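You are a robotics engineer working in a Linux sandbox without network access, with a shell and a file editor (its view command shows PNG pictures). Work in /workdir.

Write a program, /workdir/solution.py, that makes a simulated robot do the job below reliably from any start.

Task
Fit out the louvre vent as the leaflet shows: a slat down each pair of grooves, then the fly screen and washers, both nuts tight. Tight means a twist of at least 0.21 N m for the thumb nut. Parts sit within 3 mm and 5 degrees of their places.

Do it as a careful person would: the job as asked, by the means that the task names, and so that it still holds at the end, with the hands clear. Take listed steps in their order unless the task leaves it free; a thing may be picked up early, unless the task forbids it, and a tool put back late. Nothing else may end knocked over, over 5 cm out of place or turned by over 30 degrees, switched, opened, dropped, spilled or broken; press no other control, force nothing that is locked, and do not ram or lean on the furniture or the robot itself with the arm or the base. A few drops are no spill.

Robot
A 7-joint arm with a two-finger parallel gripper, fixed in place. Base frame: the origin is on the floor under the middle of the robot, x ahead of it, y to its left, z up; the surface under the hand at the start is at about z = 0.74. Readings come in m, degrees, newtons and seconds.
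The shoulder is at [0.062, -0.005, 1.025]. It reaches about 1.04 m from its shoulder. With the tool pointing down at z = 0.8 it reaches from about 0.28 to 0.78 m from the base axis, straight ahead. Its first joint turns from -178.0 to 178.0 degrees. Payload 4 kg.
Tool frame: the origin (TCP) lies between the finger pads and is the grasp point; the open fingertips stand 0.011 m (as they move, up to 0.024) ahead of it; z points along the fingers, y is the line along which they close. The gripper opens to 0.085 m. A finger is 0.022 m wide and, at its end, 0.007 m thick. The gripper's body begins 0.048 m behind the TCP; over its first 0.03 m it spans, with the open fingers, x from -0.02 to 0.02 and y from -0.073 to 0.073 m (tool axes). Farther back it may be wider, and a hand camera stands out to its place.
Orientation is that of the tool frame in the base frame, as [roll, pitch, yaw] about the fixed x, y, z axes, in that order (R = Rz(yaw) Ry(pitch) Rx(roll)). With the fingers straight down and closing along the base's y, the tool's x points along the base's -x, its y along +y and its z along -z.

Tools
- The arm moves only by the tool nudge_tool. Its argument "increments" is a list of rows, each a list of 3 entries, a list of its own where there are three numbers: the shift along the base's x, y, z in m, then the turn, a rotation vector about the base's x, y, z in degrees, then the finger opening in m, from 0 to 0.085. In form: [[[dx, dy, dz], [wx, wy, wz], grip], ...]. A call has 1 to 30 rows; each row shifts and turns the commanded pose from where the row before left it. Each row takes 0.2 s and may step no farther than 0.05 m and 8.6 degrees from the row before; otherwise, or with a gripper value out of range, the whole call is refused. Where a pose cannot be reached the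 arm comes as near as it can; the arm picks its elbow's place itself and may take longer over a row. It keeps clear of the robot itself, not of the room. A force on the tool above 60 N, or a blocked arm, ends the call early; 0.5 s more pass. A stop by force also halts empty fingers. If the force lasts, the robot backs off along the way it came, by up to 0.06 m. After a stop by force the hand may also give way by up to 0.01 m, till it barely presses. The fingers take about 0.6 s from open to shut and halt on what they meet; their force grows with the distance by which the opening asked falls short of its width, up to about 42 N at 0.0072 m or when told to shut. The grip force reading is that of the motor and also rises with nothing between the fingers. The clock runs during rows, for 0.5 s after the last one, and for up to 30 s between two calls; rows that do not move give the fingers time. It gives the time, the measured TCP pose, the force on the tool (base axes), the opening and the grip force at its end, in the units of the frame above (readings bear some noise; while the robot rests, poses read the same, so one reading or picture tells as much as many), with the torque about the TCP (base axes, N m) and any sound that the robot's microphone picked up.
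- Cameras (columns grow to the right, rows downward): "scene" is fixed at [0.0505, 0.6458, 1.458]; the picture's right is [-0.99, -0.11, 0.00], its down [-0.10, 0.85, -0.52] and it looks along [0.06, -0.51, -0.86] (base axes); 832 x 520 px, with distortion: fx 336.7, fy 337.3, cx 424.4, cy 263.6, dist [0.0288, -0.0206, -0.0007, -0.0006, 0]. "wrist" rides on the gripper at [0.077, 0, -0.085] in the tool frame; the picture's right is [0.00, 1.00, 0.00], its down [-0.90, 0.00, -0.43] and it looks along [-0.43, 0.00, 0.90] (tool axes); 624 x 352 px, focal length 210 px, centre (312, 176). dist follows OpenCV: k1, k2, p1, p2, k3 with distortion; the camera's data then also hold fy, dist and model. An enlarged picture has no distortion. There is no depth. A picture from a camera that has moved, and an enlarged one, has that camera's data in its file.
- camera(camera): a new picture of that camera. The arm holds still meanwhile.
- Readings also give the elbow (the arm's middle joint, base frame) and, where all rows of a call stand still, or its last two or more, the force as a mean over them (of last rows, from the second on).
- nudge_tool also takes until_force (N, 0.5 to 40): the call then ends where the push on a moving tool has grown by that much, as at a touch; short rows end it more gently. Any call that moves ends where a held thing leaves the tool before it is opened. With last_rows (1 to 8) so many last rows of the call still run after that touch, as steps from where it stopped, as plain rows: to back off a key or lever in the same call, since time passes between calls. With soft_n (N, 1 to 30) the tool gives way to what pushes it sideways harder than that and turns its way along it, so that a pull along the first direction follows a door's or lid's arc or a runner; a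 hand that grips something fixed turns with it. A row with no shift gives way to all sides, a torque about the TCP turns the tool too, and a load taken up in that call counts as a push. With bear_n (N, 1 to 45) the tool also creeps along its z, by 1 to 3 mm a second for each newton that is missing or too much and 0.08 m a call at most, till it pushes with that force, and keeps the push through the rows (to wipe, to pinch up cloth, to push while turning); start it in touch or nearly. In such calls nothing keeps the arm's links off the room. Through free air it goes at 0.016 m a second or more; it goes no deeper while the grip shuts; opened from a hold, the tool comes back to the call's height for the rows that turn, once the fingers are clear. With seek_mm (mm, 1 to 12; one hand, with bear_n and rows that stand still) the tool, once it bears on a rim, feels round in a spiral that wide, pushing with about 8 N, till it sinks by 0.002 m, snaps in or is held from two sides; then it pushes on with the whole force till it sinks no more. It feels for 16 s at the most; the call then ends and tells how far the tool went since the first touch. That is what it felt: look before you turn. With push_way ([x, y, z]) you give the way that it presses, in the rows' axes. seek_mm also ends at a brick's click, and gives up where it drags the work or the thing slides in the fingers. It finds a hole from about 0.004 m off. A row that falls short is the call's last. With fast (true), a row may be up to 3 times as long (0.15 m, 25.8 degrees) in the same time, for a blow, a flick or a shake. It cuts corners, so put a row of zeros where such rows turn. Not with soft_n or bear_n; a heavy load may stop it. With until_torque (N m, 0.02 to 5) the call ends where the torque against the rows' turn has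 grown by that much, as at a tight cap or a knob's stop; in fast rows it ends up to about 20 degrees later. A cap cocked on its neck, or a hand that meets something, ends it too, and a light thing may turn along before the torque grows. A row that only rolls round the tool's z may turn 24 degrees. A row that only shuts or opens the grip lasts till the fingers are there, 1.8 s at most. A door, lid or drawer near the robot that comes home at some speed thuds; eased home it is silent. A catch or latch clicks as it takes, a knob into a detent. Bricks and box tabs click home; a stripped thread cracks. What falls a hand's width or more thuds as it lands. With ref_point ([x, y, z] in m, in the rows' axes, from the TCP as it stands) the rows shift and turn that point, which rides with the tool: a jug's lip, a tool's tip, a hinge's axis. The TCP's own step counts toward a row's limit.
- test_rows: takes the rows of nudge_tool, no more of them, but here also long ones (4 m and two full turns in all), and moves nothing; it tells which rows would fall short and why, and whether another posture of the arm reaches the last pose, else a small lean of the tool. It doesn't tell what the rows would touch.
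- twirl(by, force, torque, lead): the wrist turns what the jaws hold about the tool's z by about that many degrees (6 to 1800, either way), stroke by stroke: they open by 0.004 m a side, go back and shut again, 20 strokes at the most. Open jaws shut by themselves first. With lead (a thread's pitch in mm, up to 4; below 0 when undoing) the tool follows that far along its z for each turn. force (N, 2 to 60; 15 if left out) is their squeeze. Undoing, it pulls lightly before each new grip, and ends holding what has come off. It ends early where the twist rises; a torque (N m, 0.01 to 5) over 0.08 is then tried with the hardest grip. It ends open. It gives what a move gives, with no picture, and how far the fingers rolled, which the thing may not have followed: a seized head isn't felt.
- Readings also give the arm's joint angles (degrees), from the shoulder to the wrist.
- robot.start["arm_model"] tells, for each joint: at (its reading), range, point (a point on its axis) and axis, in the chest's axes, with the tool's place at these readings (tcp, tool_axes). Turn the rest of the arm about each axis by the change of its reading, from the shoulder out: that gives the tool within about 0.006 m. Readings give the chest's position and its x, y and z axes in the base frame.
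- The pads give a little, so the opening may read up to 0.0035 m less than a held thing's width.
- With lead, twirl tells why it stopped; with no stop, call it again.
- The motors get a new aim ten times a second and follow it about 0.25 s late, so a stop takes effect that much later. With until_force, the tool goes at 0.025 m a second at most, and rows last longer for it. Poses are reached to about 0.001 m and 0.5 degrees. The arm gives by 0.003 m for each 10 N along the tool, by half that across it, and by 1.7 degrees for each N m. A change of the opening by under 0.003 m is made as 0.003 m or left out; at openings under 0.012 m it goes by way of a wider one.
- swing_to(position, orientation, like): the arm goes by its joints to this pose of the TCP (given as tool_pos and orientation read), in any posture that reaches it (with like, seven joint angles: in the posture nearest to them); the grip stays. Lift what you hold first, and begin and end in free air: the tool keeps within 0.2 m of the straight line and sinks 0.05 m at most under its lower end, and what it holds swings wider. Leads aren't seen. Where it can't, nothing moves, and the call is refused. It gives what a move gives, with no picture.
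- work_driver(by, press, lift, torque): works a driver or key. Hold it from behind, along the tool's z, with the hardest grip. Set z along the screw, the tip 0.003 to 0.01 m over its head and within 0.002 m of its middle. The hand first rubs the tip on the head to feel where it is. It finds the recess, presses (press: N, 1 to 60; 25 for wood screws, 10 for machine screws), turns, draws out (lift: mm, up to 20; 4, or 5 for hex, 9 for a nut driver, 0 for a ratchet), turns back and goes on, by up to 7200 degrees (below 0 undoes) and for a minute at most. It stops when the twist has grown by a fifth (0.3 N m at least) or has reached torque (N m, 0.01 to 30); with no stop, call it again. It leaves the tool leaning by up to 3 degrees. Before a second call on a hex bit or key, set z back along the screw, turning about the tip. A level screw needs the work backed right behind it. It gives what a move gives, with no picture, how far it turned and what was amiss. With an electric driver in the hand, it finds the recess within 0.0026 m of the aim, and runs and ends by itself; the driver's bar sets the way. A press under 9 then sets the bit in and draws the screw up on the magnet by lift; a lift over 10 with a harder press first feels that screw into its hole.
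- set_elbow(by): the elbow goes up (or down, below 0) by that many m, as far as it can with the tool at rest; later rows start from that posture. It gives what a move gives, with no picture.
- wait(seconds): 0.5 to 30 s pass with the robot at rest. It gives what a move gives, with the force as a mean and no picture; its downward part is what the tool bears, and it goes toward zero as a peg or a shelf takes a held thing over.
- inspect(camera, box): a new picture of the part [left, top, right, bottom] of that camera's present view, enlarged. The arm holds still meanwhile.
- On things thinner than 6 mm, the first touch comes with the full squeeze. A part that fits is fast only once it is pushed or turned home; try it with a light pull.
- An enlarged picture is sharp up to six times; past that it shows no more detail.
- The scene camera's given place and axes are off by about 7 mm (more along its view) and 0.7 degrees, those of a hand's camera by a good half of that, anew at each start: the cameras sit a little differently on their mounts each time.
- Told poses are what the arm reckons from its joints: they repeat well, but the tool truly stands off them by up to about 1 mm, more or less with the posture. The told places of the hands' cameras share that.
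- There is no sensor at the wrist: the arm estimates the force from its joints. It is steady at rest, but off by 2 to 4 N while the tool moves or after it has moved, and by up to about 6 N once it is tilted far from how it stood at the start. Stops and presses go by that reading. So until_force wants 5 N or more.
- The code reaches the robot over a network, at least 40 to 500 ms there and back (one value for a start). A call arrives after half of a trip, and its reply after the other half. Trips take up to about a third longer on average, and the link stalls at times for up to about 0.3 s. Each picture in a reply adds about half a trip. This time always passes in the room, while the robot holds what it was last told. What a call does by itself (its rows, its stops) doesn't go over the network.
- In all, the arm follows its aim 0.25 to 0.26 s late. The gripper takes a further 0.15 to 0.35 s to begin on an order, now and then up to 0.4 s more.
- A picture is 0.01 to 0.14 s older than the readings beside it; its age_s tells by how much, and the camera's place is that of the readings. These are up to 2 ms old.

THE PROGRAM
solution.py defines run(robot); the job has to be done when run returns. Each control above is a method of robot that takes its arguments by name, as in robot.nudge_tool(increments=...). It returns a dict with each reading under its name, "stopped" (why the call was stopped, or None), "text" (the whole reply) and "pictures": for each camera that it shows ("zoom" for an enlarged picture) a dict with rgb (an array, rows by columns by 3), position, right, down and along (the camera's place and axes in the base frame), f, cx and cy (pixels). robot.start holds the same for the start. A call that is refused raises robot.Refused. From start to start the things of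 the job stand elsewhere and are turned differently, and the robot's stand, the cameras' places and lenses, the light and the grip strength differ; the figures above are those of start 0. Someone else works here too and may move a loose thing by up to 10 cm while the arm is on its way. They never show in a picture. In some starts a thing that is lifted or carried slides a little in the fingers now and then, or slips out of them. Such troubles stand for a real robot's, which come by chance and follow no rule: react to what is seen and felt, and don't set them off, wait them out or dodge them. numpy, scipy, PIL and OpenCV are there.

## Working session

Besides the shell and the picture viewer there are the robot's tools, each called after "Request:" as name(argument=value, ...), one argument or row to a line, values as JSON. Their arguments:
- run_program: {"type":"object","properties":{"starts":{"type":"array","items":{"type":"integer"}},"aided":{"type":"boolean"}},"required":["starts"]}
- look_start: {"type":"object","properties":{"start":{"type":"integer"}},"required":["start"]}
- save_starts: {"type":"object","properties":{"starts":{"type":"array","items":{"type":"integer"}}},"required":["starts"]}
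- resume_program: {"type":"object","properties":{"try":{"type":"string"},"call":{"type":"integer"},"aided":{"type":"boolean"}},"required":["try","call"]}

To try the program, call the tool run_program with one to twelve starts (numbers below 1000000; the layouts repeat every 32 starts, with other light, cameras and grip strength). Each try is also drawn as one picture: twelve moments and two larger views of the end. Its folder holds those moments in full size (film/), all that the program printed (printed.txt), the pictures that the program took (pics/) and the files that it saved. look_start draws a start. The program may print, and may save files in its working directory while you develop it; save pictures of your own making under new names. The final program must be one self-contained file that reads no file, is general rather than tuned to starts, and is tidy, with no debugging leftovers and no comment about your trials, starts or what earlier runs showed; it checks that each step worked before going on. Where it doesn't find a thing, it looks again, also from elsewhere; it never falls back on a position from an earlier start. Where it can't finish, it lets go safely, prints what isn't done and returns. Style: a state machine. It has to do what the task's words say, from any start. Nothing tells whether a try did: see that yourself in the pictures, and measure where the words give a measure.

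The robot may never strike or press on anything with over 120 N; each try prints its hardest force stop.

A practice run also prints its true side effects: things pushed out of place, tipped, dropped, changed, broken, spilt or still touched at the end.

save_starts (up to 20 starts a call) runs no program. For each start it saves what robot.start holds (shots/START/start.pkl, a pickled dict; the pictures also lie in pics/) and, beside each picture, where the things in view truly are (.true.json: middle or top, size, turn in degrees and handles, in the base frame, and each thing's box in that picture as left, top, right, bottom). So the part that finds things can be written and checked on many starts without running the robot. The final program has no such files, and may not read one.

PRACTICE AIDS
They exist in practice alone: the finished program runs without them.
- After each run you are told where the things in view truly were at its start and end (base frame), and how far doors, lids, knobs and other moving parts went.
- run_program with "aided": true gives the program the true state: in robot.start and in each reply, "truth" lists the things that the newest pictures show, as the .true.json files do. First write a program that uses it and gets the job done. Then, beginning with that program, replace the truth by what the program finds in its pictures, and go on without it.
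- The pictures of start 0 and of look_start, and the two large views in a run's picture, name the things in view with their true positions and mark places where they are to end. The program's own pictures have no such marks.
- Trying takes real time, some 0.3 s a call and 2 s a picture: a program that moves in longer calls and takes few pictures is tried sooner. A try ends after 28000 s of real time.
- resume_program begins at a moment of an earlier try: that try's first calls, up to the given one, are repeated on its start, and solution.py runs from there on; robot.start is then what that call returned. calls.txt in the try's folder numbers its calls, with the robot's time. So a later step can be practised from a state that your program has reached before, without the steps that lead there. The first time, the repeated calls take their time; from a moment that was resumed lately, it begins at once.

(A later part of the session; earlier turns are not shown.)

```bash
cd /workdir; ls; wc -l src/*; cat build.py; cat shim.py
```

```text
build.py
collect.py
ds.py
ed.py
ends.pkl
geo0.py
held.py
k0_-0.5.npy
k0_0.npy
kin0.py
kin1.py
lay.py
layouts.py
lg.py
lib0.py
m1.py
m2.py
m3.py
m_scene0.png
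m_scene1.png
m_scene2.png
m_scene3.png
m_wrist0.png
m_wrist1.png
m_wrist2.png
m_wrist3.png
mont.py
mounts.pkl
pics
rec.py
replay.py
runs
shim.py
shots
slides.py
solution.py
src
src_011
src_014
src_015
src_023
start0
stops.py
summ.py
t0.py
t1.py
t10.py
t11.py
t12.py
t13.py
t14.py
t15.py
t16.py
t17.py
t18.py
t19.py
t2.py
t20.py
t21.py
t22.py
t23.py
t24.py
t25.py
t26.py
t27.py
t28.py
t29.py
t3.py
t30.py
t31.py
t32.py
t33.py
t34.py
t4.py
t5.py
t6.py
t7.py
t8.py
t9.py
v1.png
v2.png
v3.png
   47 src/00_head.py
  134 src/10_arm.py
   35 src/15_hand.py
  206 src/20_see.py
   99 src/25_things.py
   68 src/30_bench.py
   66 src/35_slats.py
  244 src/40_move.py
  197 src/50_plan.py
  799 src/60_job.py
 1895 total
import glob,sys,re
def source(dev=False,upto='99'):
    t='\n\n'.join(open(f).read() for f in sorted(glob.glob('/workdir/src/*.py')) if f.split('/')[-1][:2]<=upto)
    if not dev: t=''.join(l for l in t.splitlines(True) if not l.rstrip().endswith('#dev'))
    return t
if __name__=='__main__':
    dev=len(sys.argv)>1
    t=source(dev)
    if dev: t+='\n\n'+open('/workdir/shim.py').read()+''.join('\n'+a for a in sys.argv[2:])+'\n'
    compile(t,'solution.py','exec'); open('/workdir/solution.py','w').write(t); print(len(t.splitlines()),'lines')
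# ---- development logging
import pickle, time, traceback, sys
_L={'f':None,'t':0,'n':0,'views':0,'rec':None}
def _s(a):
    if isinstance(a,np.ndarray): return '['+' '.join(_s(x) for x in a)+']'
    if isinstance(a,(list,tuple)): return '('+' '.join(_s(x) for x in a)+')'
    if isinstance(a,(float,np.floating)): return '%.4f'%a if abs(a)<1 and _L.get('fine') else '%.2f'%a
    return str(a)
def note(*a,view=None,fit=None):
    if _L['f'] is None: return
    if view is not None: view.n=_L['n']; return
    _L['fine']=a[0] not in('fit',)
    if fit is not None:
        a=a+('views',[v.n for v in fit[0]][-4:],sys._getframe(2).f_code.co_name)
        o=fit[1]; pickle.dump(dict(kind='fit',n=_L['n'],views=[(v.n,v.camera.p,v.camera.R,np.packbits(v.free>0)) for v in fit[0]],outline=(o.points,o.ways,o.colour,o.drop),pose=(fit[2].p,fit[2].R),text=' '.join(map(_s,a))),_L['rec'])
    _L['f'].write('%d %.0fs '%(_L['n'],_L['t'])+' '.join(map(_s,a))+'\n'); _L['f'].flush()
class _Spy:
    def __init__(s,r):
        s._r=r; s.start=r.start; s.Refused=r.Refused; s.old=[]
        if _L.get('resume'):
            tag,upto=_L['resume']; f=open('/workdir/runs/%s/rec.pkl'%tag,'rb')
            while True:
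                try: e=pickle.load(f)
                except EOFError: break
                if e['kind']=='call' and e['n']<=upto or e['kind']=='refused' and e['n']<upto: s.old.append(e)
            s.start=s._dec(s.old.pop(0))
        s._keep('start',{},s.start)
    def _dec(s,e):
        if e['kind']=='refused': raise s.Refused(e['text'])
        d=dict(e['reply']); d['pictures']={c:dict(p,rgb=cv2.imdecode(p['rgb'],1)) for c,p in d['pictures'].items()}; return d
    def _call(s,name,kw):
        if not s.old: return getattr(s._r,name)(**kw)
        e=s.old.pop(0)
        if e['name']!=name: raise RuntimeError('diverged at %d: %s instead of %s'%(e['n'],name,e['name']))
        return s._dec(e)
    def _keep(s,name,kw,rep):
        d={k:v for k,v in rep.items() if k!='pictures'}
        d['pictures']={c:dict(p,rgb=cv2.imencode('.png',np.asarray(p['rgb']))[1]) for c,p in (rep.get('pictures') or {}).items()}
        _L['t']=rep.get('time_s',_L['t'])
        pickle.dump(dict(kind='call',n=_L['n'],name=name,kw=kw,reply=d),_L['rec']); _L['rec'].flush()
        if rep.get('stopped'): note('  stop:',name,rep['stopped'][:150])
    def __getattr__(s,name):
        def call(**kw):
            _L['n']+=1
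            try: rep=s._call(name,kw)
            except s._r.Refused as e:
                _L['n']-=1; note('  REFUSED',name,str(e)[:150]); pickle.dump(dict(kind='refused',n=_L['n'],name=name,kw=kw,text=str(e)),_L['rec']); raise
            s._keep(name,kw,rep); return rep
        return call
_run=run
def run(robot):
    _L['f']=open('log.txt','w'); _L['rec']=open('rec.pkl','wb'); t=time.time()
    try: _run(_Spy(robot))
    except Exception: tb=traceback.format_exc(); note('CRASH',tb); print(tb[-300:])
    note('END real',time.time()-t,'cpu',time.process_time())
    _L['f'].close(); _L['rec'].close()
def dev_hook(job,state,trouble):
    if 'slipped' in str(trouble):
        arm=job.arm; p=arm.pose.p.copy(); note('DROP at',p,'lifted',p-job.taken_at.p,job.fitting.__name__)
        if _L.get('stop_on_drop',False): return None
    return state
_picked=Job.picked_up
def _picked_up(job,fitting,lift):
    state=_picked(job,fitting,lift); _L['lifts']=_L.get('lifts',0)+1
    d=_L.get('drop',{}).get(_L['lifts'])
    if d:
        arm=job.arm; A=job.rack.R if job.rack and fitting.__name__.endswith('slat') else job.vent.R
        k=(np.sign(A[:,1]@job.vent.R[:,0]) if A is not job.vent.R else 1)**np.array([1,1,0])
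        for sh,sp in d:
            if len(sh)==4: arm.step(job.vent.out(sh[:3])-arm.held.p,stride=0.02); sh=(0,0,0)
            arm.step(A@np.array(sh)*k,A@np.array(sp)*k,stride=0.02)
        arm.release(0.05); raise Setback('slipped (test)')
    return state
Job.picked_up=_picked_up
_choose=Job.choose_step
def choose_step(job):
    if _L.get('skip'): job.seated=6
    if job.seated>=_L.get('stop_at',99) or _L.get('lifts',0)>=_L.get('max_lifts',999) and not job.arm.load and not job.checking: return None
    return _choose(job)
Job.choose_step=choose_step
_take=Job.take_ring
def take_ring(job):
    T=_L.get('topple',{}); k=job.kind
    if T.get(k.name):
        T[k.name]-=1; name,ring=job.next_ring(); job.rings[name]=(k,ring*Pose(-k.head*UP,turn('x',180))); job.setbacks=0
        return job.right_ring
    return _take(job)
Job.take_ring=take_ring
```

```bash
cd /workdir; cat src/60_job*
```

```text
# ---------------------------------------------------------------- the job

LOOK_GAP = 0.02
SAFE_HEIGHT = 0.10                             # over the table; nothing of the kit stands taller
SEARCH_PATTERN = np.array([[0, 0]] + [along_bearing(a)[:2] for a in (0, 180, 60, 240, 120, 300)])
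TRIES = 8                                      # setbacks in a row before the job is given up


def slid(pose):
    """Where a held thing may be, if it has slid down in the fingers."""
    return [pose.shifted(-drop * UP) for drop in (0, 0.003, 0.006, 0.009)]


class Job:
    """The state machine. Each state is a method that returns the next state, or raises a Setback."""

    def __init__(self, robot):
        self.arm = Arm(robot)
        self.bench = self.arm.bench
        self.calibrated = False
        self.vent = self.leaflet = self.rack = self.screen = None
        self.racked, self.strays = {}, {}      # slats that stand in the rack, or have fallen: name -> pose
        self.rings = {}                        # washers and nuts that lie about: name -> (kind, pose)
        self.seated = 0                        # slats in their grooves, counted from the near side
        self.screen_on = False
        self.washers_on, self.nuts_on, self.nuts_tight = [False] * 2, [False] * 2, [False] * 2
        self.fitting = None                    # the state that fits the thing in the hand
        self.checking = None                   # the state that checks the thing last let go
        self.taken_at = None                   # the tool's pose where that thing was picked up
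        self.along = 0.0                       # how far along their length slats are set off in the grooves
        self.setbacks = 0

    def undone(self):
        steps = {f"slat {i + 1}": i < self.seated for i in range(SLATS)}
        steps["fly screen"] = self.screen_on
        for i, side in enumerate(("left", "right")):
            steps.update({f"{side} washer": self.washers_on[i], f"{side} nut": self.nuts_on[i],
                          f"tightening the {side} nut": self.nuts_tight[i]})
        return [step for step, done in steps.items() if not done]

    def choose_step(self):
        if self.arm.load:
            return self.fitting
        if self.checking:
            return self.checking
        if self.seated < SLATS:
            return self.choose_slat if self.racked or self.strays else self.find_slats
        if not self.screen_on:
            return self.take_screen if self.screen else self.find_screen
        if not all(self.washers_on + self.nuts_on) and self.nuts_on == self.nuts_tight:
            self.kind = NUT if all(self.washers_on) else WASHER
            return self.take_ring if any(kind is self.kind for kind, _ in self.rings.values()) else self.find_rings
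        return self.finish if all(self.nuts_tight) else self.tighten_nut

    def step_done(self):
        self.setbacks, self.checking = 0, None
        self.set_vent(self.vent)
        return self.choose_step

    def picked_up(self, fitting, lift):
        self.fitting, self.taken_at = fitting, self.arm.pose
        if not self.arm.step(lift, stride=0.015, until_force=20):
            raise Setback("the part did not come up")
        return fitting

    # -- setbacks and the end

    def after_setback(self, trouble):
        print("setback:", trouble)
        note("SETBACK", str(trouble))  #dev
        self.setbacks += 1
        return self.recover if self.setbacks <= TRIES else self.give_up

    def back_off(self):
        arm = self.arm
        if not arm.load and arm.grip < arm.gap - 0.001:
            arm.jaws(min(arm.gap + 0.01, 0.085))
        arm.step(0.03 * (arm.held.R[:, 2] if arm.load else UP))
        arm.step(UP * max(0.0, self.bench.table + SAFE_HEIGHT + 0.06 - arm.pose.p[2]), stride=0.02)

    def put_back(self):
        """Sets down what is held where it was picked up."""
        arm = self.arm
        arm.travel(self.taken_at.shifted(SAFE_HEIGHT * UP), self.taken_at)
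        arm.move(self.taken_at, until_force=8)
        arm.release(arm.gap + 0.008)
        self.back_off()

    def recover(self):
        """Backs off, and forgets where things were: they may have been moved or dropped.
        A part of the screen's kit that keeps failing is put back, to be gripped anew."""
        self.back_off()
        if self.arm.load and self.seated == SLATS and self.setbacks % 2 == 0:
            self.put_back()
        self.racked, self.strays, self.screen, self.rings = {}, {}, None, {}
        return self.find_vent if self.calibrated else self.survey

    def give_up(self):
        try:
            self.back_off()
            if self.arm.load:
                self.put_back()
        except (Setback, self.arm.robot.Refused) as trouble:
            print("setback:", trouble)
        print("not done:", ", ".join(self.undone()))

    def finish(self):
        self.back_off()
        self.arm.look_at(self.vent.p, 0.3, self.vent.yaw)  #dev
        print("done: six slats, the fly screen and both washers are in place, and both nuts are tight")

    # -- finding the vent

    def set_vent(self, pose):
        self.vent = pose
        self.bench.put("vent", pose, VENT_BODY)
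        for groove in range(self.seated):
            self.bench.put(f"slat seated {groove}", in_groove(pose, groove, 1, SLAT_SEATED), SLAT_BODY)
        if self.screen_on:
            self.bench.put("screen", pose.shifted(SCREEN_THICK * UP), SCREEN_BODY)
        for stud in (0, 1):
            if self.washers_on[stud]:
                kind = NUT if self.nuts_on[stud] else WASHER
                self.bench.put(f"stud {stud}", on_stud(pose, stud, kind.rest), kind.body)

    def spot_vent(self, view, near, reach, yaws):
        """The vent's pose, one way round or the other, if its rim shows near a place."""
        for _, pose in search([view], VENT_RIM if self.screen_on else VENT, near, reach, yaws, count=3):
            fit = Fit([view], VENT_RIM, pose, (10, 10, 0.5 if self.calibrated else 10, 0, 0, 4), 10)
            if fit.support > 0.6 and fit.count > (100 if self.calibrated else 140) and abs(fit.pose.p[2] - near[2]) < 0.03:
                return fit.pose
        return None

    def survey(self):
        arm = self.arm
        arm.grip = LOOK_GAP
        arm.step(UP * max(0.0, TABLE_Z + 0.38 - arm.pose.p[2]), stride=0.03)
        for azimuth in (10, -35, 55, -80, 100):
            spot = np.r_[arm.kin.shoulder[:2], TABLE_Z + VENT_HEIGHT] + 0.42 * along_bearing(azimuth)
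            self.overviews = [arm.look_at(spot, 0.42, azimuth + 90)]
            vent = self.spot_vent(self.overviews[0], spot, 0.4, range(-90, 90, 2))
            if vent:
                self.set_vent(Pose.flat(*vent.p, azimuth + wrap(vent.yaw - azimuth, 180)))
                return self.calibrate
        raise Setback("the vent is not to be seen")

    def find_vent(self):
        arm = self.arm
        for distance, turned in ((0.36, 0), (0.42, 60), (0.42, -60)):
            arm.look_at(self.vent.p, distance, self.vent.yaw + turned)
            view = self.look_past_load()
            vent = self.spot_vent(view, self.vent.p, 0.16, self.vent.yaw + np.arange(-50, 51, 2))
            if vent:
                self.set_vent(vent)
                self.find_leaflet([view])
                return self.choose_step
        raise Setback("the vent is not to be seen")

    def find_leaflet(self, views):
        behind = self.vent.out([0.25, 0, -VENT_HEIGHT])
        found = search(views, LEAFLET, behind, 0.2, self.vent.yaw + np.arange(-30, 31, 2), count=3)
        fit = found and best_fit(views, LEAFLET, [pose for _, pose in found], LEVEL, 8)
        if fit and fit.support > (0.7 if self.calibrated else 0.4):
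            self.leaflet = fit.pose
            self.bench.put("leaflet", fit.pose, LEAFLET_BODY)

    def calibrate(self):
        """Views of the vent from several sides tell how the camera sits on the hand."""
        arm, views = self.arm, self.overviews
        views.append(arm.look_at(self.vent.out([0.08, 0, 0]), 0.42, self.vent.yaw))
        self.find_leaflet(views[-1:])
        outward = arm.kin.azimuth(self.vent.p)
        for heading, tilt, aside in [(-80, 30, 0), (-80, 5, 0), (-45, -15, 0), (-30, 0, -0.16), (0, -20, 0),
                                     (0, 25, 0), (30, 0, 0.16), (45, -15, 0), (80, 10, 0)]:
            pose = arm.view_from(self.vent.out([0, aside, 0]), 0.28, outward + heading, tilt)
            if arm.can_stand(pose):
                arm.travel(pose)
                views.append(arm.look())
        fit = Fit(views, VENT_RIM, self.vent, (10, 10, 10, 0, 0, 4), 14, arm.mount)
        fit = Fit(views, VENT, self.facing_top(views, fit), (10, 10, 10, 0, 0, 4), 3, fit.mount)
        note("mount", fit.mount, "vent", fit.pose.p, fit.pose.yaw, len(views))  #dev
        if fit.support < 0.8 or len(views) < 5:
            raise Setback("the views of the vent do not agree")
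        arm.mount = fit.mount
        arm.find_seat()
        for view in views:
            view.camera = view.told.adjusted(arm.mount)
        self.bench.table = fit.pose.p[2] - VENT_HEIGHT
        self.set_vent(fit.pose)
        self.find_leaflet(views)
        self.calibrated = True
        return self.step_done

    @staticmethod
    def facing_top(views, fit):
        """Of the vent's two ways round, the one whose grooves fall on the dark lines in its walls."""
        grooves = np.array([in_groove(Pose([0, 0, 0]), groove, side, depth).out([VENT_INNER[1], 0, -SLAT_WIDE])
                            for groove in range(SLATS) for side in (1, -1) for depth in (0.02, 0.03, 0.04)])

        def brightness(vent):
            shades = []
            for view in views:
                view.camera = view.told.adjusted(fit.mount)
                rgb, seen = view.colours(vent.out(grooves))
                facing = (vent.into(view.camera.p)[1] - grooves[:, 1]) * -np.sign(grooves[:, 1]) > 0.08
                shades += list(rgb[seen & facing].mean(1) / view.level)
            note("groove shade", np.mean(shades))  #dev
            return np.mean(shades)

        return min((fit.pose * Pose.flat(0, 0, 0, yaw) for yaw in (0, 180)), key=brightness)

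    def look_past_load(self):
        arm = self.arm
        through_mesh = arm.load and arm.load[1] is SCREEN_BOX
        view = arm.look(blur=1.6 if through_mesh else 0.7)
        for box in SCREEN_BARS if through_mesh else [arm.load[1]] if arm.load else []:
            view.cover(arm.held.out(corners(box, 0.002)))
        return view

    def measure_vent(self, view=None):
        """Measures the vent anew from where the hand is, as the arm's reckoning varies with its posture."""
        view = view or self.look_past_load()
        if self.screen_on:
            view.cover(self.vent.shifted(SCREEN_THICK * UP).out(corners(SCREEN_BOX * [0.97, 0.97, 1])))
        fit = Fit([view], VENT_RIM if self.screen_on else VENT, self.vent, (3, 3, 0.5, 0, 0, 1), 4)
        if fit.support < 0.6 or fit.doubt[:2].max() > 0.5:
            raise Setback("the vent is not where it was")
        self.set_vent(fit.pose)

    def hide_leaflet(self, view):
        """Leaves the leaflet with its pictures out of a search."""
        if self.leaflet:
            points = self.bench.bodies["leaflet"]
            view.cover(points[view.depth(points) > 0.02])
        return view

    def hide_known(self, view):
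        view.cover(self.vent.out(corners(VENT_BOX)))
        return self.hide_leaflet(view)

    # -- slats

    def note_slat(self, slats, pose):
        name = f"slat loose {len(self.racked) + len(self.strays)}"
        slats[name] = pose
        self.bench.put(name, pose, SLAT_BODY)

    def red_patches(self, views):
        return RedPatches([self.hide_leaflet(view) for view in views], self.bench.named("slat"), self.vent)

    def find_slats(self):
        """Looks for slats in the rack and then, if some are missing, all round."""
        arm, bench = self.arm, self.bench
        top = np.r_[self.vent.p[:2], bench.table + SLAT_RACKED]
        middle = self.rack.p if self.rack else RedPatches(list(map(self.hide_known, self.overviews))).densest(top, 0.6)[0]
        top[:2] = middle[:2]
        views = [self.hide_leaflet(view) for view in arm.look_round(top, 0.36)]
        bench.remove("slat loose")
        for slat in racked_slats(views, top):
            self.note_slat(self.racked, slat)
        if len(self.racked) == SLATS:
            self.rack = Pose.flat(*np.mean([slat.p[:2] for slat in self.racked.values()], 0), bench.table, slat.yaw)
            bench.put("rack", self.rack, RACK_BODY)
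        for spot in [top, *self.vent.out([[0, 0, 0], [0.05, -0.3, 0], [0.2, 0.45, 0], [0.25, 0.15, 0]])]:
            while self.seated + len(self.racked) + len(self.strays) < SLATS:
                views = views or [arm.look_at(spot, 0.42)]
                near, amount = self.red_patches(views).densest(np.r_[spot[:2], bench.table + 0.03], 0.3)
                note("red at", near, amount)  #dev
                stray = amount > 0.05 and self.red_patches(arm.look_round(near, 0.3)).stray_slat(near, bench.table)
                if not stray:
                    break
                self.note_slat(self.strays, stray)
            views = None
        note("slats", len(self.racked), len(self.strays))  #dev
        if not (self.racked or self.strays):
            raise Setback("no slat is to be seen")
        return self.choose_step

    def choose_slat(self):
        """Fallen slats come first: by their faces if a finger gets under them, else by their edges."""
        arm = self.arm
        for plan, state in ((lambda: plan_slat(arm, self.vent, self.seated, self.strays), self.take_stray),
                            (lambda: plan_edge_grip(arm, self.vent, self.strays), self.take_by_edges),
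                            (lambda: plan_slat(arm, self.vent, self.seated, self.racked), self.take_slat)):
            self.plan = plan()
            if self.plan:
                note("plan", self.seated, self.plan.name, self.plan.dev)  #dev
                return state
        raise Setback("no slat can be brought to its grooves")

    def slat_taken(self, fitting, lift):
        self.bench.remove(self.plan.name)
        for slats in (self.racked, self.strays):
            slats.pop(self.plan.name, None)
        self.along, self.squarings = self.along / 2, 0
        return self.picked_up(fitting, lift)

    def take_by_edges(self):
        arm, plan = self.arm, self.plan
        above, take = (plan.face * Pose(back * UP) * plan.grip for back in (0.06, 0))
        arm.jaws(SLAT_SPAN)
        arm.travel(above, take)
        if not (arm.move(take, stride=0.006, until_force=10) and arm.settle(take, 0.0004)):
            raise Setback("the fingers met something over the fallen slat")
        arm.jaws(0.0)
        if abs(arm.gap - SLAT_WIDE) > 0.004:
            raise Setback("the fingers did not close on the fallen slat")
        arm.hold(arm.pose * plan.grip.inverse(), SLAT_FACE_BOX)
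< truncated lines 309-500 >
...0.8 and fit.count > 20 and height < 0.03 and np.percentile(redness(rgb[seen]), 10) > 0.12:
                return height
        return None

    def press_slat(self):
        """Pushes a slat that has stuck on down its grooves, with the shut fingers."""
        arm, self.pressed = self.arm, True
        home = in_groove(self.vent, self.seated, 1, SLAT_SEATED)
        axes = hand_axes(self.vent.yaw + 90 * np.sign(wrap(arm.pose.yaw - self.vent.yaw)))
        above, down = (Pose(home.out(rise * UP) + fingertip(0) * UP, axes) for rise in (self.proud + 0.015, 0))
        arm.jaws(0.0)
        arm.travel(above.shifted(0.03 * UP), down)
        arm.move(above, until_force=10)
        arm.move(down, stride=0.004, until_force=12)
        arm.step(0.05 * UP)
        return self.check_slat

    # -- the screen

    def find_screen(self):
        """Looks for the screen on the table, or aslant where it has fallen."""
        arm = self.arm
        for v in (-0.2, -0.4, 0.0):
            view = self.hide_leaflet(arm.look_at(self.vent.out([0, v, 0]), 0.45))
            found = [pose for height in (-VENT_HEIGHT, -VENT_HEIGHT / 2, 0) for _, pose in search(
                [view], SCREEN, self.vent.out([0, 0, height + SCREEN_THICK]), 0.65, range(-90, 90, 2), count=2)]
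            rough = [Fit([view], SCREEN, pose, (20, 20, 20, 10, 10, 6), 20).pose for pose in found]
            fit = rough and best_fit([view], SCREEN, rough, (10, 10, 10, 4, 4, 4), 6)
            if fit and fit.support > 0.55 and fit.count > 200:
                note("screen", fit.pose.p, fit.pose.R[:, 2], fit.support, fit.count)  #dev
                self.screen = fit.pose
                self.bench.put("screen", fit.pose, SCREEN_BODY)
                return self.choose_step
        raise Setback("the screen is not to be seen")

    def take_screen(self):
        arm = self.arm
        ways = []
        for flip, lean in itertools.product((0, 180), (0, 10, 20)):
            screen = self.screen * Pose.flat(0, 0, 0, flip)
            axes = hand_axes(0, lean)
            grip = Pose([0, 0, 0.002 + 0.011 * abs(axes[2, 0]) - fingertip(0) * axes[2, 2]], axes)
            slack = arm.kin.posture((screen * grip).shifted(0.11 * UP), screen * grip)[1]
            ways.append((min(slack, 25) - 0.5 * lean - 0.02 * abs(wrap(screen.yaw - self.vent.yaw)), screen, grip))
        _, screen, grip = max(ways, key=lambda way: way[0])
        arm.travel((screen * grip).shifted(0.09 * UP), screen * grip)
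        arm.jaws(0.04)
        fit = Fit([arm.look()], SCREEN + SCREEN_HOLES, screen, (10, 10, 4, 2, 2, 4), 6)
        if fit.support < 0.55:
            raise Setback("the screen is not where it was")
        take = fit.pose * grip
        arm.move(take.shifted(0.03 * UP))
        if not (arm.move(take, until_force=8) and arm.settle(take, 0.0005)):
            raise Setback("the fingers met something over the screen")
        fit = Fit([arm.look()], SCREEN + SCREEN_HOLES, fit.pose, (3, 3, 2, 1, 1, 2), 3)
        if fit.support < 0.55:
            raise Setback("the screen is not where it was")
        arm.jaws(0.0)
        if not 0.010 < arm.gap < 0.017:
            raise Setback("the fingers did not close on the handle")
        arm.hold(fit.pose, SCREEN_BOX)
        self.bench.remove("screen")
        self.screen = None
        return self.picked_up(self.fit_screen, 0.11 * UP)

    def screen_in_hand(self):
        arm, outline = self.arm, SCREEN + SCREEN_HOLES
        wide = arm.look()
        fit = best_fit([wide], outline, slid(arm.held), (2, 0.7, 3, 0.5, 3, 0.5), 4)
        views = [wide] + [arm.zoom(fit.pose.out([0, v, 0])) for v in STUD_V]
        fit = Fit(views, outline, fit.pose, (2, 1, 2, 1, 2, 1), 1.5)
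        if fit.support < 0.7:
            raise Setback("the screen is not in the hand")
        note("screen moved", (arm.held.inverse() * fit.pose).p * 1e3, rotvec((arm.held.inverse() * fit.pose).R))  #dev
        arm.hold(fit.pose)

    def fit_screen(self):
        arm = self.arm

        def hand(height, off=(0, 0)):
            return arm.carrying(self.vent * Pose([*off, height + SCREEN_THICK]))

        arm.travel(hand(STUD_HEIGHT + 0.04), hand(0))
        for off in SEARCH_PATTERN * 0.002:
            self.screen_in_hand()
            self.measure_vent()
            arm.move(hand(STUD_HEIGHT + 0.005, off), until_force=10)
            arm.settle(hand(STUD_HEIGHT + 0.005, off))
            arm.move(hand(STUD_HEIGHT - 0.01, off), stride=0.004, until_force=7)
            note("enter", off, (self.vent.inverse() * arm.held).p * 1e3, arm.force)  #dev
            if self.vent.into(arm.held.p)[2] - SCREEN_THICK < STUD_HEIGHT - 0.007:
                break
            arm.move(hand(STUD_HEIGHT + 0.03, off))
        else:
            raise Setback("the screen does not go over the studs")
        arm.move(hand(-0.001, off), until_force=8)
        note("down", (self.vent.inverse() * arm.held).p * 1e3, arm.force)  #dev
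        arm.release(0.03)
        arm.step(0.08 * UP)
        return self.check_screen

    def check_screen(self):
        place = self.vent.shifted(SCREEN_THICK * UP)
        fit = Fit([self.arm.look()], SCREEN, place, (2, 2, 4, 2, 2, 1), 4)
        edges = corners(SCREEN_BOX)
        if fit.support < 0.6 or abs(fit.pose.out(edges) - place.out(edges)).max() > 0.003:
            raise Setback("the screen does not lie flat on the vent")
        self.screen_on = True
        return self.step_done

    # -- washers and nuts

    def spot_rings(self, view, spot, reach, sink):
        """Notes the washers and nuts that lie at the height of a spot, to `sink` mm, and within reach of it."""
        known = [on_stud(self.vent, stud, 0) for stud in (0, 1) if self.washers_on[stud]]
        for kind in (NUT, WASHER):
            for score, pose in search([view], kind.disc, spot + kind.height * UP, reach, cell=0.002, count=4):
                others = known + [ring for _, ring in self.rings.values()]
                if score > 0.5 and all(np.linalg.norm((pose.p - other.p)[:2]) > 0.02 for other in others):
                    ring = kind.resting(self.arm.zoom(pose.p), pose.p, spot[2], sink)
                    if ring:
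                        name = f"ring {len(self.rings)}"
                        self.rings[name] = (kind, ring)
                        self.bench.put(name, ring, kind.body)

    def find_rings(self):
        """Looks over the table and then, for one that may have fallen there, over the screen."""
        arm = self.arm
        missing = self.washers_on.count(False) + self.nuts_on.count(False)
        self.rings = {}
        self.bench.remove("ring")
        for u, v in [(0.17, -0.08), (0.15, -0.33), (-0.02, -0.3), (0.17, 0.15), (0.3, -0.35), (0, 0.3), (-0.1, -0.5)]:
            if len(self.rings) < missing:
                spot = self.vent.out([u, v, -VENT_HEIGHT])
                self.spot_rings(self.hide_known(arm.look_at(spot, 0.36)), spot, 0.25, 0)
        if len(self.rings) < missing:
            arm.look_at(self.vent.p, 0.28, self.vent.yaw)
            for spot in self.vent.out([[u, 0, SCREEN_THICK / 2] for u in (-0.08, 0, 0.08)]):
                view = arm.zoom(spot, 2.7)
                high, low = (cv2.morphologyEx(view.rgb, way, np.ones((9, 9))) for way in (cv2.MORPH_CLOSE, cv2.MORPH_OPEN))
                view.rgb = high + 5 * (high - low)     # the mesh turns bright, and what is smooth stays as it is
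                self.spot_rings(view, spot, 0.15, 3)
        if not any(kind is self.kind for kind, _ in self.rings.values()):
            raise Setback(f"no {self.kind.name} is to be seen")
        return self.choose_step

    def next_ring(self):
        rings = [(name, ring) for name, (kind, ring) in self.rings.items() if kind is self.kind]
        return min(rings, key=lambda named: named[1].R[2, 2] < 0.9)

    def right_ring(self):
        """Turns a ring that stands on its rim or lies upside down, and lets it settle."""
        arm, kind = self.arm, self.kind
        name, ring = self.next_ring()
        take, self.put = plan_righting(arm, self.vent, kind, name, ring)
        arm.jaws(kind.opening)
        arm.travel(take.shifted(0.06 * UP), take)
        if not (arm.move(take, stride=0.006, until_force=10) and arm.settle(take, 0.0006)):
            raise Setback(f"the fingers met something over the {kind.name}")
        self.grip_ring(name, ring)
        return self.picked_up(self.set_ring_down, 0.05 * UP)

    def set_ring_down(self):
        arm = self.arm
        arm.travel(self.put.shifted(0.05 * UP), self.put)
        arm.move(self.put, until_force=10)
        arm.release(self.kind.opening)
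        return self.after_setback(f"the {self.kind.name} had toppled, and has been turned")

    def grip_ring(self, name, ring):
        arm, kind = self.arm, self.kind
        arm.jaws(kind.squeeze)
        note("gripped", arm.gap)  #dev
        if abs(arm.gap - 2 * kind.radius) > 0.0035:
            raise Setback(f"the fingers did not close on the {kind.name}")
        arm.hold(ring, kind.box)
        self.bench.remove(name)
        del self.rings[name]

    def take_ring(self):
        arm, kind = self.arm, self.kind
        self.stud = (self.nuts_on if kind is NUT else self.washers_on).index(False)
        name, ring = self.next_ring()
        if ring.R[2, 2] < 0.9:
            return self.right_ring
        ring, grip, self.heading = plan_ring(arm, self.vent, kind, name, ring, self.stud)
        note("plan", kind.name, ring.yaw, grip.p, self.heading)  #dev
        arm.travel((ring * grip).shifted(0.09 * UP), ring * grip)
        arm.jaws(kind.opening)
        for rise, reach in ((0.02, 6), (0, 3), (None, 3)):
            view, on_table = arm.zoom(ring.p, 5), ring.p[2] < self.vent.p[2]
            fit = Fit([self.hide_known(view) if on_table else view], kind.outline, ring,
                      (4, 4, 0.5 if on_table else 2, 0, 0, kind.pitch // 10), reach)
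            if fit.support < 0.6:
                raise Setback(f"the {kind.name} is not where it was")
            ring = fit.pose
            if rise is not None and not arm.move((ring * grip).shifted(rise * UP), until_force=8):
                raise Setback(f"the fingers met something over the {kind.name}")
            if rise == 0:
                arm.settle(ring * grip, 0.0005)
        self.grip_ring(name, ring)
        return self.picked_up(self.fit_ring, 0.09 * UP)

    def ring_in_hand(self):
        arm, kind = self.arm, self.kind
        fit = best_fit([arm.zoom(arm.held.p, 5)], kind.outline, slid(arm.held), (1, 1, 2, 0, 4, kind.pitch // 10), 2)
        if fit.support < 0.6:
            raise Setback(f"the {kind.name} does not show in the hand")
        note("ring moved", (arm.held.inverse() * fit.pose).p * 1e3, rotvec((arm.held.inverse() * fit.pose).R), fit.support)  #dev
        arm.hold(fit.pose)

    def measure_stud(self, stud):
        self.measure_vent()
        tip = on_stud(self.vent, stud, STUD_HEIGHT)
        fit = Fit([self.arm.zoom(tip.p)], STUD_TIP, tip, (1.5, 1.5, 0, 0, 0, 0), 1.2)
        if fit.support > 0.7 and fit.count > 30:
            self.set_vent(self.vent.shifted(fit.pose.p - tip.p))

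    def fit_ring(self):
        arm, kind, stud = self.arm, self.kind, self.stud
        tip = STUD_HEIGHT + kind.height

        def hand(height, off=(0, 0)):
            return arm.carrying(on_stud(self.vent, stud, height, self.heading) * Pose([*off, 0]))

        arm.travel(hand(tip + 0.035), hand(kind.rest))
        for off in SEARCH_PATTERN * 0.0012:
            self.ring_in_hand()
            self.measure_stud(stud)
            arm.move(hand(tip + 0.003, off), until_force=10)
            arm.settle(hand(tip + 0.003, off), point=arm.load[0].p)
            arm.move(hand(tip - 0.007, off), stride=0.003, until_force=6)
            note("enter", off, (on_stud(self.vent, stud, tip, self.heading).inverse() * arm.held).p * 1e3, arm.force)  #dev
            if self.vent.into(arm.held.p)[2] < tip - 0.005:
                break
            arm.move(hand(tip + 0.035, off))
        else:
            raise Setback(f"the {kind.name} does not go onto its stud")
        arm.move(hand(kind.rest, off), until_force=6)
        note("down", (on_stud(self.vent, stud, kind.rest, self.heading).inverse() * arm.held).p * 1e3, arm.force)  #dev
        self.placed = arm.held
        arm.release(kind.opening)
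        arm.step(0.04 * UP)
        return self.check_ring

    def ring_height(self, kind, stud, expected):
        """How high over the vent the top of a ring is that sits on a stud, or None if it does not."""
        place = on_stud(self.vent, stud, expected, self.arm.pose.yaw)
        starts = [pose.shifted(rise * UP) for pose in kind.turns(place) for rise in (0, 0.004, -0.004)]
        fit = best_fit([self.arm.zoom(place.p)], kind.outline, starts, (0.7, 0.7, 4, 0, 2, kind.pitch // 10 * 3), 3)
        note("ring height", kind.name, place.into(fit.pose.p) * 1e3, fit.support)  #dev
        on_axis = fit.support > 0.6 and np.linalg.norm(place.into(fit.pose.p)[:2]) < 0.003
        return self.vent.into(fit.pose.p)[2] if on_axis else None

    def check_ring(self):
        kind = self.kind
        height = self.ring_height(kind, self.stud, kind.rest)
        if height is None:
            raise Setback(f"the {kind.name} is not on its stud")
        (self.nuts_on if kind is NUT else self.washers_on)[self.stud] = True
        self.nut_height = height
        return self.step_done

    def tighten_nut(self):
        arm = self.arm
        stud = next(i for i in (0, 1) if self.nuts_on[i] and not self.nuts_tight[i])

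        def hand(height):
            return on_stud(self.vent, stud, height, self.vent.yaw - 90 * np.sign(STUD_V[stud])) * ring_grip(NUT, 0)

        arm.travel(hand(NUT.rest + 0.045), hand(NUT_HOME))
        arm.jaws(NUT.opening)
        if not (arm.move(hand(self.nut_height), until_force=8) and arm.settle(hand(self.nut_height))):
            raise Setback("the fingers met something over the nut")
        for _ in range(5):
            arm.read(arm.robot.twirl(by=1800, lead=1.0, torque=NUT_TORQUE))
            note("twirl", hand(NUT_HOME).into(arm.pose.p) * 1e3)  #dev
            if arm.stopped:
                break
        tight = "torque asked" in (arm.stopped or "")
        arm.jaws(NUT.opening)
        arm.step(0.04 * UP)
        self.nut_height = self.ring_height(NUT, stud, NUT_HOME + 0.001)
        self.nuts_on[stud] = self.nut_height is not None
        if not (self.nuts_on[stud] and tight and self.nut_height < NUT_HOME + 0.002):
            raise Setback("the nut is not yet down and tight")
        self.nuts_tight[stud] = True
        return self.step_done


def run(robot):
    job = Job(robot)
    state = job.survey
    while state:
        note("STATE", state.__name__)  #dev
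        try:
            state = state()
        except (Setback, robot.Refused) as trouble:
            state = job.after_setback(trouble)
            state = dev_hook(job, state, trouble)  #dev
```

```bash
cd /workdir; sed -n 305,505p src/60_job.py
```

```text
        arm.jaws(0.0)
        if abs(arm.gap - SLAT_WIDE) > 0.004:
            raise Setback("the fingers did not close on the fallen slat")
        arm.hold(arm.pose * plan.grip.inverse(), SLAT_FACE_BOX)
        return self.slat_taken(self.lay_out_slat, SLAT_LIFT * UP)

    def lay_out_slat(self):
        arm = self.arm

        def hand(height):
            return arm.carrying(laid_out(self.vent, self.plan.heading).shifted(height * UP))

        arm.travel(hand(0.05), hand(0))
        arm.move(hand(0.02), until_force=10)
        arm.move(hand(0), stride=0.003, until_force=10)
        arm.release(SLAT_SPAN)
        arm.step(0.05 * UP)
        self.strays[self.plan.name] = laid_out(self.vent, self.plan.heading) * SLAT_FACE.inverse()
        self.bench.put(self.plan.name, self.strays[self.plan.name], SLAT_BODY)
        return self.choose_step

    def take_stray(self):
        """The jaws go over the upper edge of a slat that leans or lies, and right it as they shut and rise."""
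        arm, plan = self.arm, self.plan
        above, take = (plan.slat * plan.seat * Pose(back * UP) * plan.grip for back in (0.06, 0))
        arm.jaws(plan.opening)
        arm.travel(above, take)
        if not (arm.move(take, stride=0.006, until_force=10) and arm.settle(take, 0.0006)):
            raise Setback("the fingers met something over the fallen slat")
        arm.jaws(0.0)
        note("scoop", arm.gap, arm.force)  #dev
        rise = SLAT_WIDE * max(0.0, (plan.slat * plan.seat).R[2, 2] - plan.slat.R[2, 2])
        arm.step(rise * UP, stride=0.002)
        note("scoop", arm.gap, arm.force)  #dev
        self.grip_slat()
        arm.hold(arm.pose * plan.grip.inverse(), SLAT_BOX)
        self.held_true = False
        return self.slat_taken(self.carry_slat, SLAT_LIFT * UP)

    def take_slat(self):
        arm, plan = self.arm, self.plan
        grip = plan.seat * plan.grip
        over = (plan.slat * grip).shifted(0.05 * UP)
        ahead = SLAT_HALF - grip.out(CAMERA.p)[0] - 0.17 * max(0.0, plan.grip.R[0, 2] - 0.55)
        places = [over.shifted(share * ahead * plan.slat.R[:, 0]) for share in (1, 0.6, 0.3, 0)]
        arm.travel(next(pose for pose in places if pose is places[-1] or arm.kin.posture(pose, over)[1] > 6), over)
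        arm.jaws(plan.opening)
        wide = arm.look()
        found = search([wide], SLAT, plan.slat.p, 0.02, plan.slat.yaw + np.arange(-3, 3.1, 0.5), 0.0015)
        fit = found and Fit([wide], SLAT, found[0][1], LEVEL, 2.5)
        if not fit or fit.support < 0.7:
            raise Setback("the slat is not where it was")
        views = [wide, arm.zoom(fit.pose.out(SLAT_END))]
        fit = Fit(views, SLAT, fit.pose, LEVEL, 2)
        if fit.support < 0.7 or fit.doubt[0] > 0.2:
            raise Setback("the slat is not where it was")
        slat, take = fit.pose, fit.pose * grip
        arm.move(take.shifted(0.03 * UP), stride=0.02)
        if not (arm.move(take, until_force=8) and arm.settle(take, 0.0005)):
            raise Setback("the fingers met something over the slat")
        last = [arm.look(), arm.zoom(slat.out(SLAT_END))]
        if Fit(last, SLAT, slat, (1, 1, 0, 0, 0, 0.5), 2).support < 0.7:
            raise Setback("the slat is not where it was")
        slat = Fit(views + last, SLAT, slat, (2, 2, 0.7, 0, 0, 1), 1.5).pose
        self.grip_slat()
        self.hold_slat(slat, 6)
        return self.slat_taken(self.carry_slat, SLAT_LIFT * arm.held.R[:, 2])

    def grip_slat(self):
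        self.arm.jaws(0.0)
        if not 0.003 < self.arm.gap < 0.009:
            raise Setback("the fingers did not close on the slat")

    def hold_slat(self, slat, *zooms):
        """Notes how a slat of known height lies in the fingers. Its end shows how far out it reaches."""
        arm = self.arm
        held = arm.pose.inverse() * slat
        along = unit(held.R[:, 0] * [1, 0, 1])
        arm.load = (Pose(held.p * [1, 0, 1], np.c_[along, [0, -1, 0], np.cross(along, [0, -1, 0])]), SLAT_BOX)
        for times in zooms:
            arm.hold(arm.held * Pose([self.slat_end(times) or 0.0, 0, 0]))
        self.held_true = True

    def slat_end(self, times=6):
        """How much farther out than reckoned the held slat's end shows, as it does when it rises."""
        arm = self.arm
        view = arm.zoom(arm.held.out(SLAT_END), times)
        line = grid((-0.04, -0.001, 0), (0.04, 0.001, 0), 0.0003)
        line = line[np.argsort(line[:, 0])]
        rgb, seen = view.colours(arm.held.out(line + [SLAT_HALF, 0, 0]))
        end = line[np.argmax(np.cumsum(seen * np.clip(redness(rgb) - 0.2, -0.1, 0.1))), 0]     # where the red stops
        fit = Fit([view], SLAT, arm.held * Pose([end, 0, 0]), (2, 1, 0, 0, 0, 0), 1)
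        return arm.held.into(fit.pose.p)[0] if fit.doubt[0] < 0.6 / times and fit.support > 0.6 else None

    def carry_slat(self):
        arm, plan = self.arm, self.plan
        arm.travel(*map(arm.carrying, way_into_groove(self.vent, plan.groove, plan.side)))
        self.measure_vent()
        self.end = self.slat_end()
        note("slat shift", self.end and self.end * 1e3)  #dev
        steady = self.held_true and self.end is not None and abs(self.end) < SLAT_STIRRED
        return self.insert_slat if steady else self.square_slat

    def insert_slat(self):
        arm, plan = self.arm, self.plan

        def hand(depth):
            return arm.carrying(in_groove(self.vent, plan.groove, plan.side, depth, self.along))

        arm.move(hand(-0.012), until_force=10)
        self.measure_vent()
        arm.move(hand(-0.005), until_force=10)
        arm.settle(hand(-0.005), point=arm.load[0].out([0, 0, -SLAT_WIDE]))
        deepest = max(0.02, release_depth(self.bench, in_groove(self.vent, plan.groove, plan.side, 0), arm.load[0].inverse()))
        for depth, enough, stirred in ((0.006, 0.0048, SLAT_STIRRED), (deepest, 0.7 * deepest, 2 * SLAT_STIRRED)):
            arm.move(hand(depth), until_force=12)
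            reached = -in_groove(self.vent, plan.groove, plan.side, 0).into(arm.held.p)[2]
            tipped = np.radians(rotvec(hand(depth).R.T @ arm.pose.R)[1]) * SLAT_HALF
            end = self.slat_end()
            note("enter", self.along * 1e3, depth, "at", reached * 1e3, "rise", end and (end - self.end) * 1e3, "tip", tipped * 1e3, arm.force)  #dev
            if end is None or abs(end - self.end) > stirred or reached < enough:
                if end is not None:            # the end that lands on the vent's face tips up
                    self.along = np.clip(self.along - 0.0007 * np.sign(2 * (end - self.end) + tipped), -0.002, 0.002)
                self.held_true = False
                arm.move(hand(-0.035))
                return self.square_slat
        away = hand(-0.012)
        arm.release(SLAT_RELEASE)
        self.checking, self.pressed = self.check_slat, False
        arm.move(away)
        arm.step(0.03 * UP)
        return self.check_slat

    def square_slat(self):
        """A slat that has shifted in the fingers is stood on an end of the vent's face. Pressing it there
        levels it and tells how it is held; if it has slid far, the jaws take a new bite."""
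        arm, plan = self.arm, self.plan
        self.squarings += 1
        if self.squarings % 8 == 0:
            raise Setback("the slat does not enter its grooves")

        def hand(foot, height):
            return arm.carrying(foot.shifted(height * UP))

        foot = max((standing(self.vent, u, plan.side) for u in (-SLAT_STAND, SLAT_STAND)),
                   key=lambda foot: min(10, arm.kin.posture(arm.pose, hand(foot, 0.05), hand(foot, 0))[1])
                   - 20 * np.linalg.norm(foot.p - arm.held.p))
        arm.travel(hand(foot, 0.05), hand(foot, 0))
        free = arm.force
        arm.move(hand(foot, 0.003), until_force=12)
        note("touch", foot.into(arm.held.p) * 1e3, arm.force)  #dev
        self.level_slat(foot, free)
        slat = arm.held
        slide = slat.into(arm.pose.p)[2] - plan.grip.p[2]
        if slide > SLAT_SLIDE:
            arm.release(SLAT_RELEASE)
            arm.move((slat * plan.grip).shifted(0.002 * UP), stride=0.004, until_force=10)
            self.grip_slat()
            arm.hold(slat, SLAT_BOX)
            self.level_slat(foot, free)
        arm.step(0.05 * UP)
        return self.carry_slat

    def level_slat(self, foot, free):
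        """Presses the held slat on the vent's face; `free` is the force that was read in the air."""
        arm, across = self.arm, self.vent.R[:, 0]
        arm.bear_down(SLAT_PRESS)
        note("press", foot.into(arm.held.p) * 1e3, rotvec(foot.R.T @ arm.held.R), arm.force)  #dev
        if (arm.force - free)[2] < 0.5 * SLAT_PRESS:
            raise Setback("the slat does not come to rest on the vent")
        self.hold_slat(foot.shifted(-across * arm.pose.into(foot.p)[1] / (across @ arm.pose.R[:, 1])), 2, 6)
        note("squared", (arm.held.into(arm.pose.p) - self.plan.grip.p) * 1e3, rotvec((arm.load[0] * self.plan.grip).R))  #dev

    def check_slat(self):
        """Sees whether the slat has slid home."""
        arm = self.arm
        heading = self.vent.yaw + 90 * np.sign(wrap(arm.pose.yaw - self.vent.yaw))
        self.measure_vent(arm.look_at(self.vent.out([0.05, 0, 0]), 0.3, heading))
        self.proud = self.slat_height(arm.zoom(self.vent.out([GROOVE_U[self.seated], 0, 0]), 1.8), self.seated)
        note("height", self.seated, self.proud and self.proud * 1e3)  #dev
        if self.proud is not None and self.proud < 0.0025:
            self.seated += 1
            return self.step_done
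        if self.proud is not None and not self.pressed:
            return self.press_slat
        self.checking = None
        raise Setback("the slat is not down its grooves")

    def slat_height(self, view, groove):
        """How far the higher end of the slat in a pair of grooves is from home, or None without a slat."""
        home = in_groove(self.vent, groove, 1, SLAT_SEATED)
        for rise in np.arange(0, 0.026, 0.005):
            fit = Fit([view], SLAT_BROW, home * Pose(rise * UP), (0, 0.2, 4, 0, 2, 0), 2)
            rgb, seen = view.colours(fit.pose.out(grid((-0.09, 0, 0), (0.09, 0, 0))))
            height = home.into(fit.pose.out([SLAT_END, -SLAT_END]))[:, 2].max()
            if fit.support > 0.8 and fit.count > 20 and height < 0.03 and np.percentile(redness(rgb[seen]), 10) > 0.12:
                return height
        return None

    def press_slat(self):
        """Pushes a slat that has stuck on down its grooves, with the shut fingers."""
```

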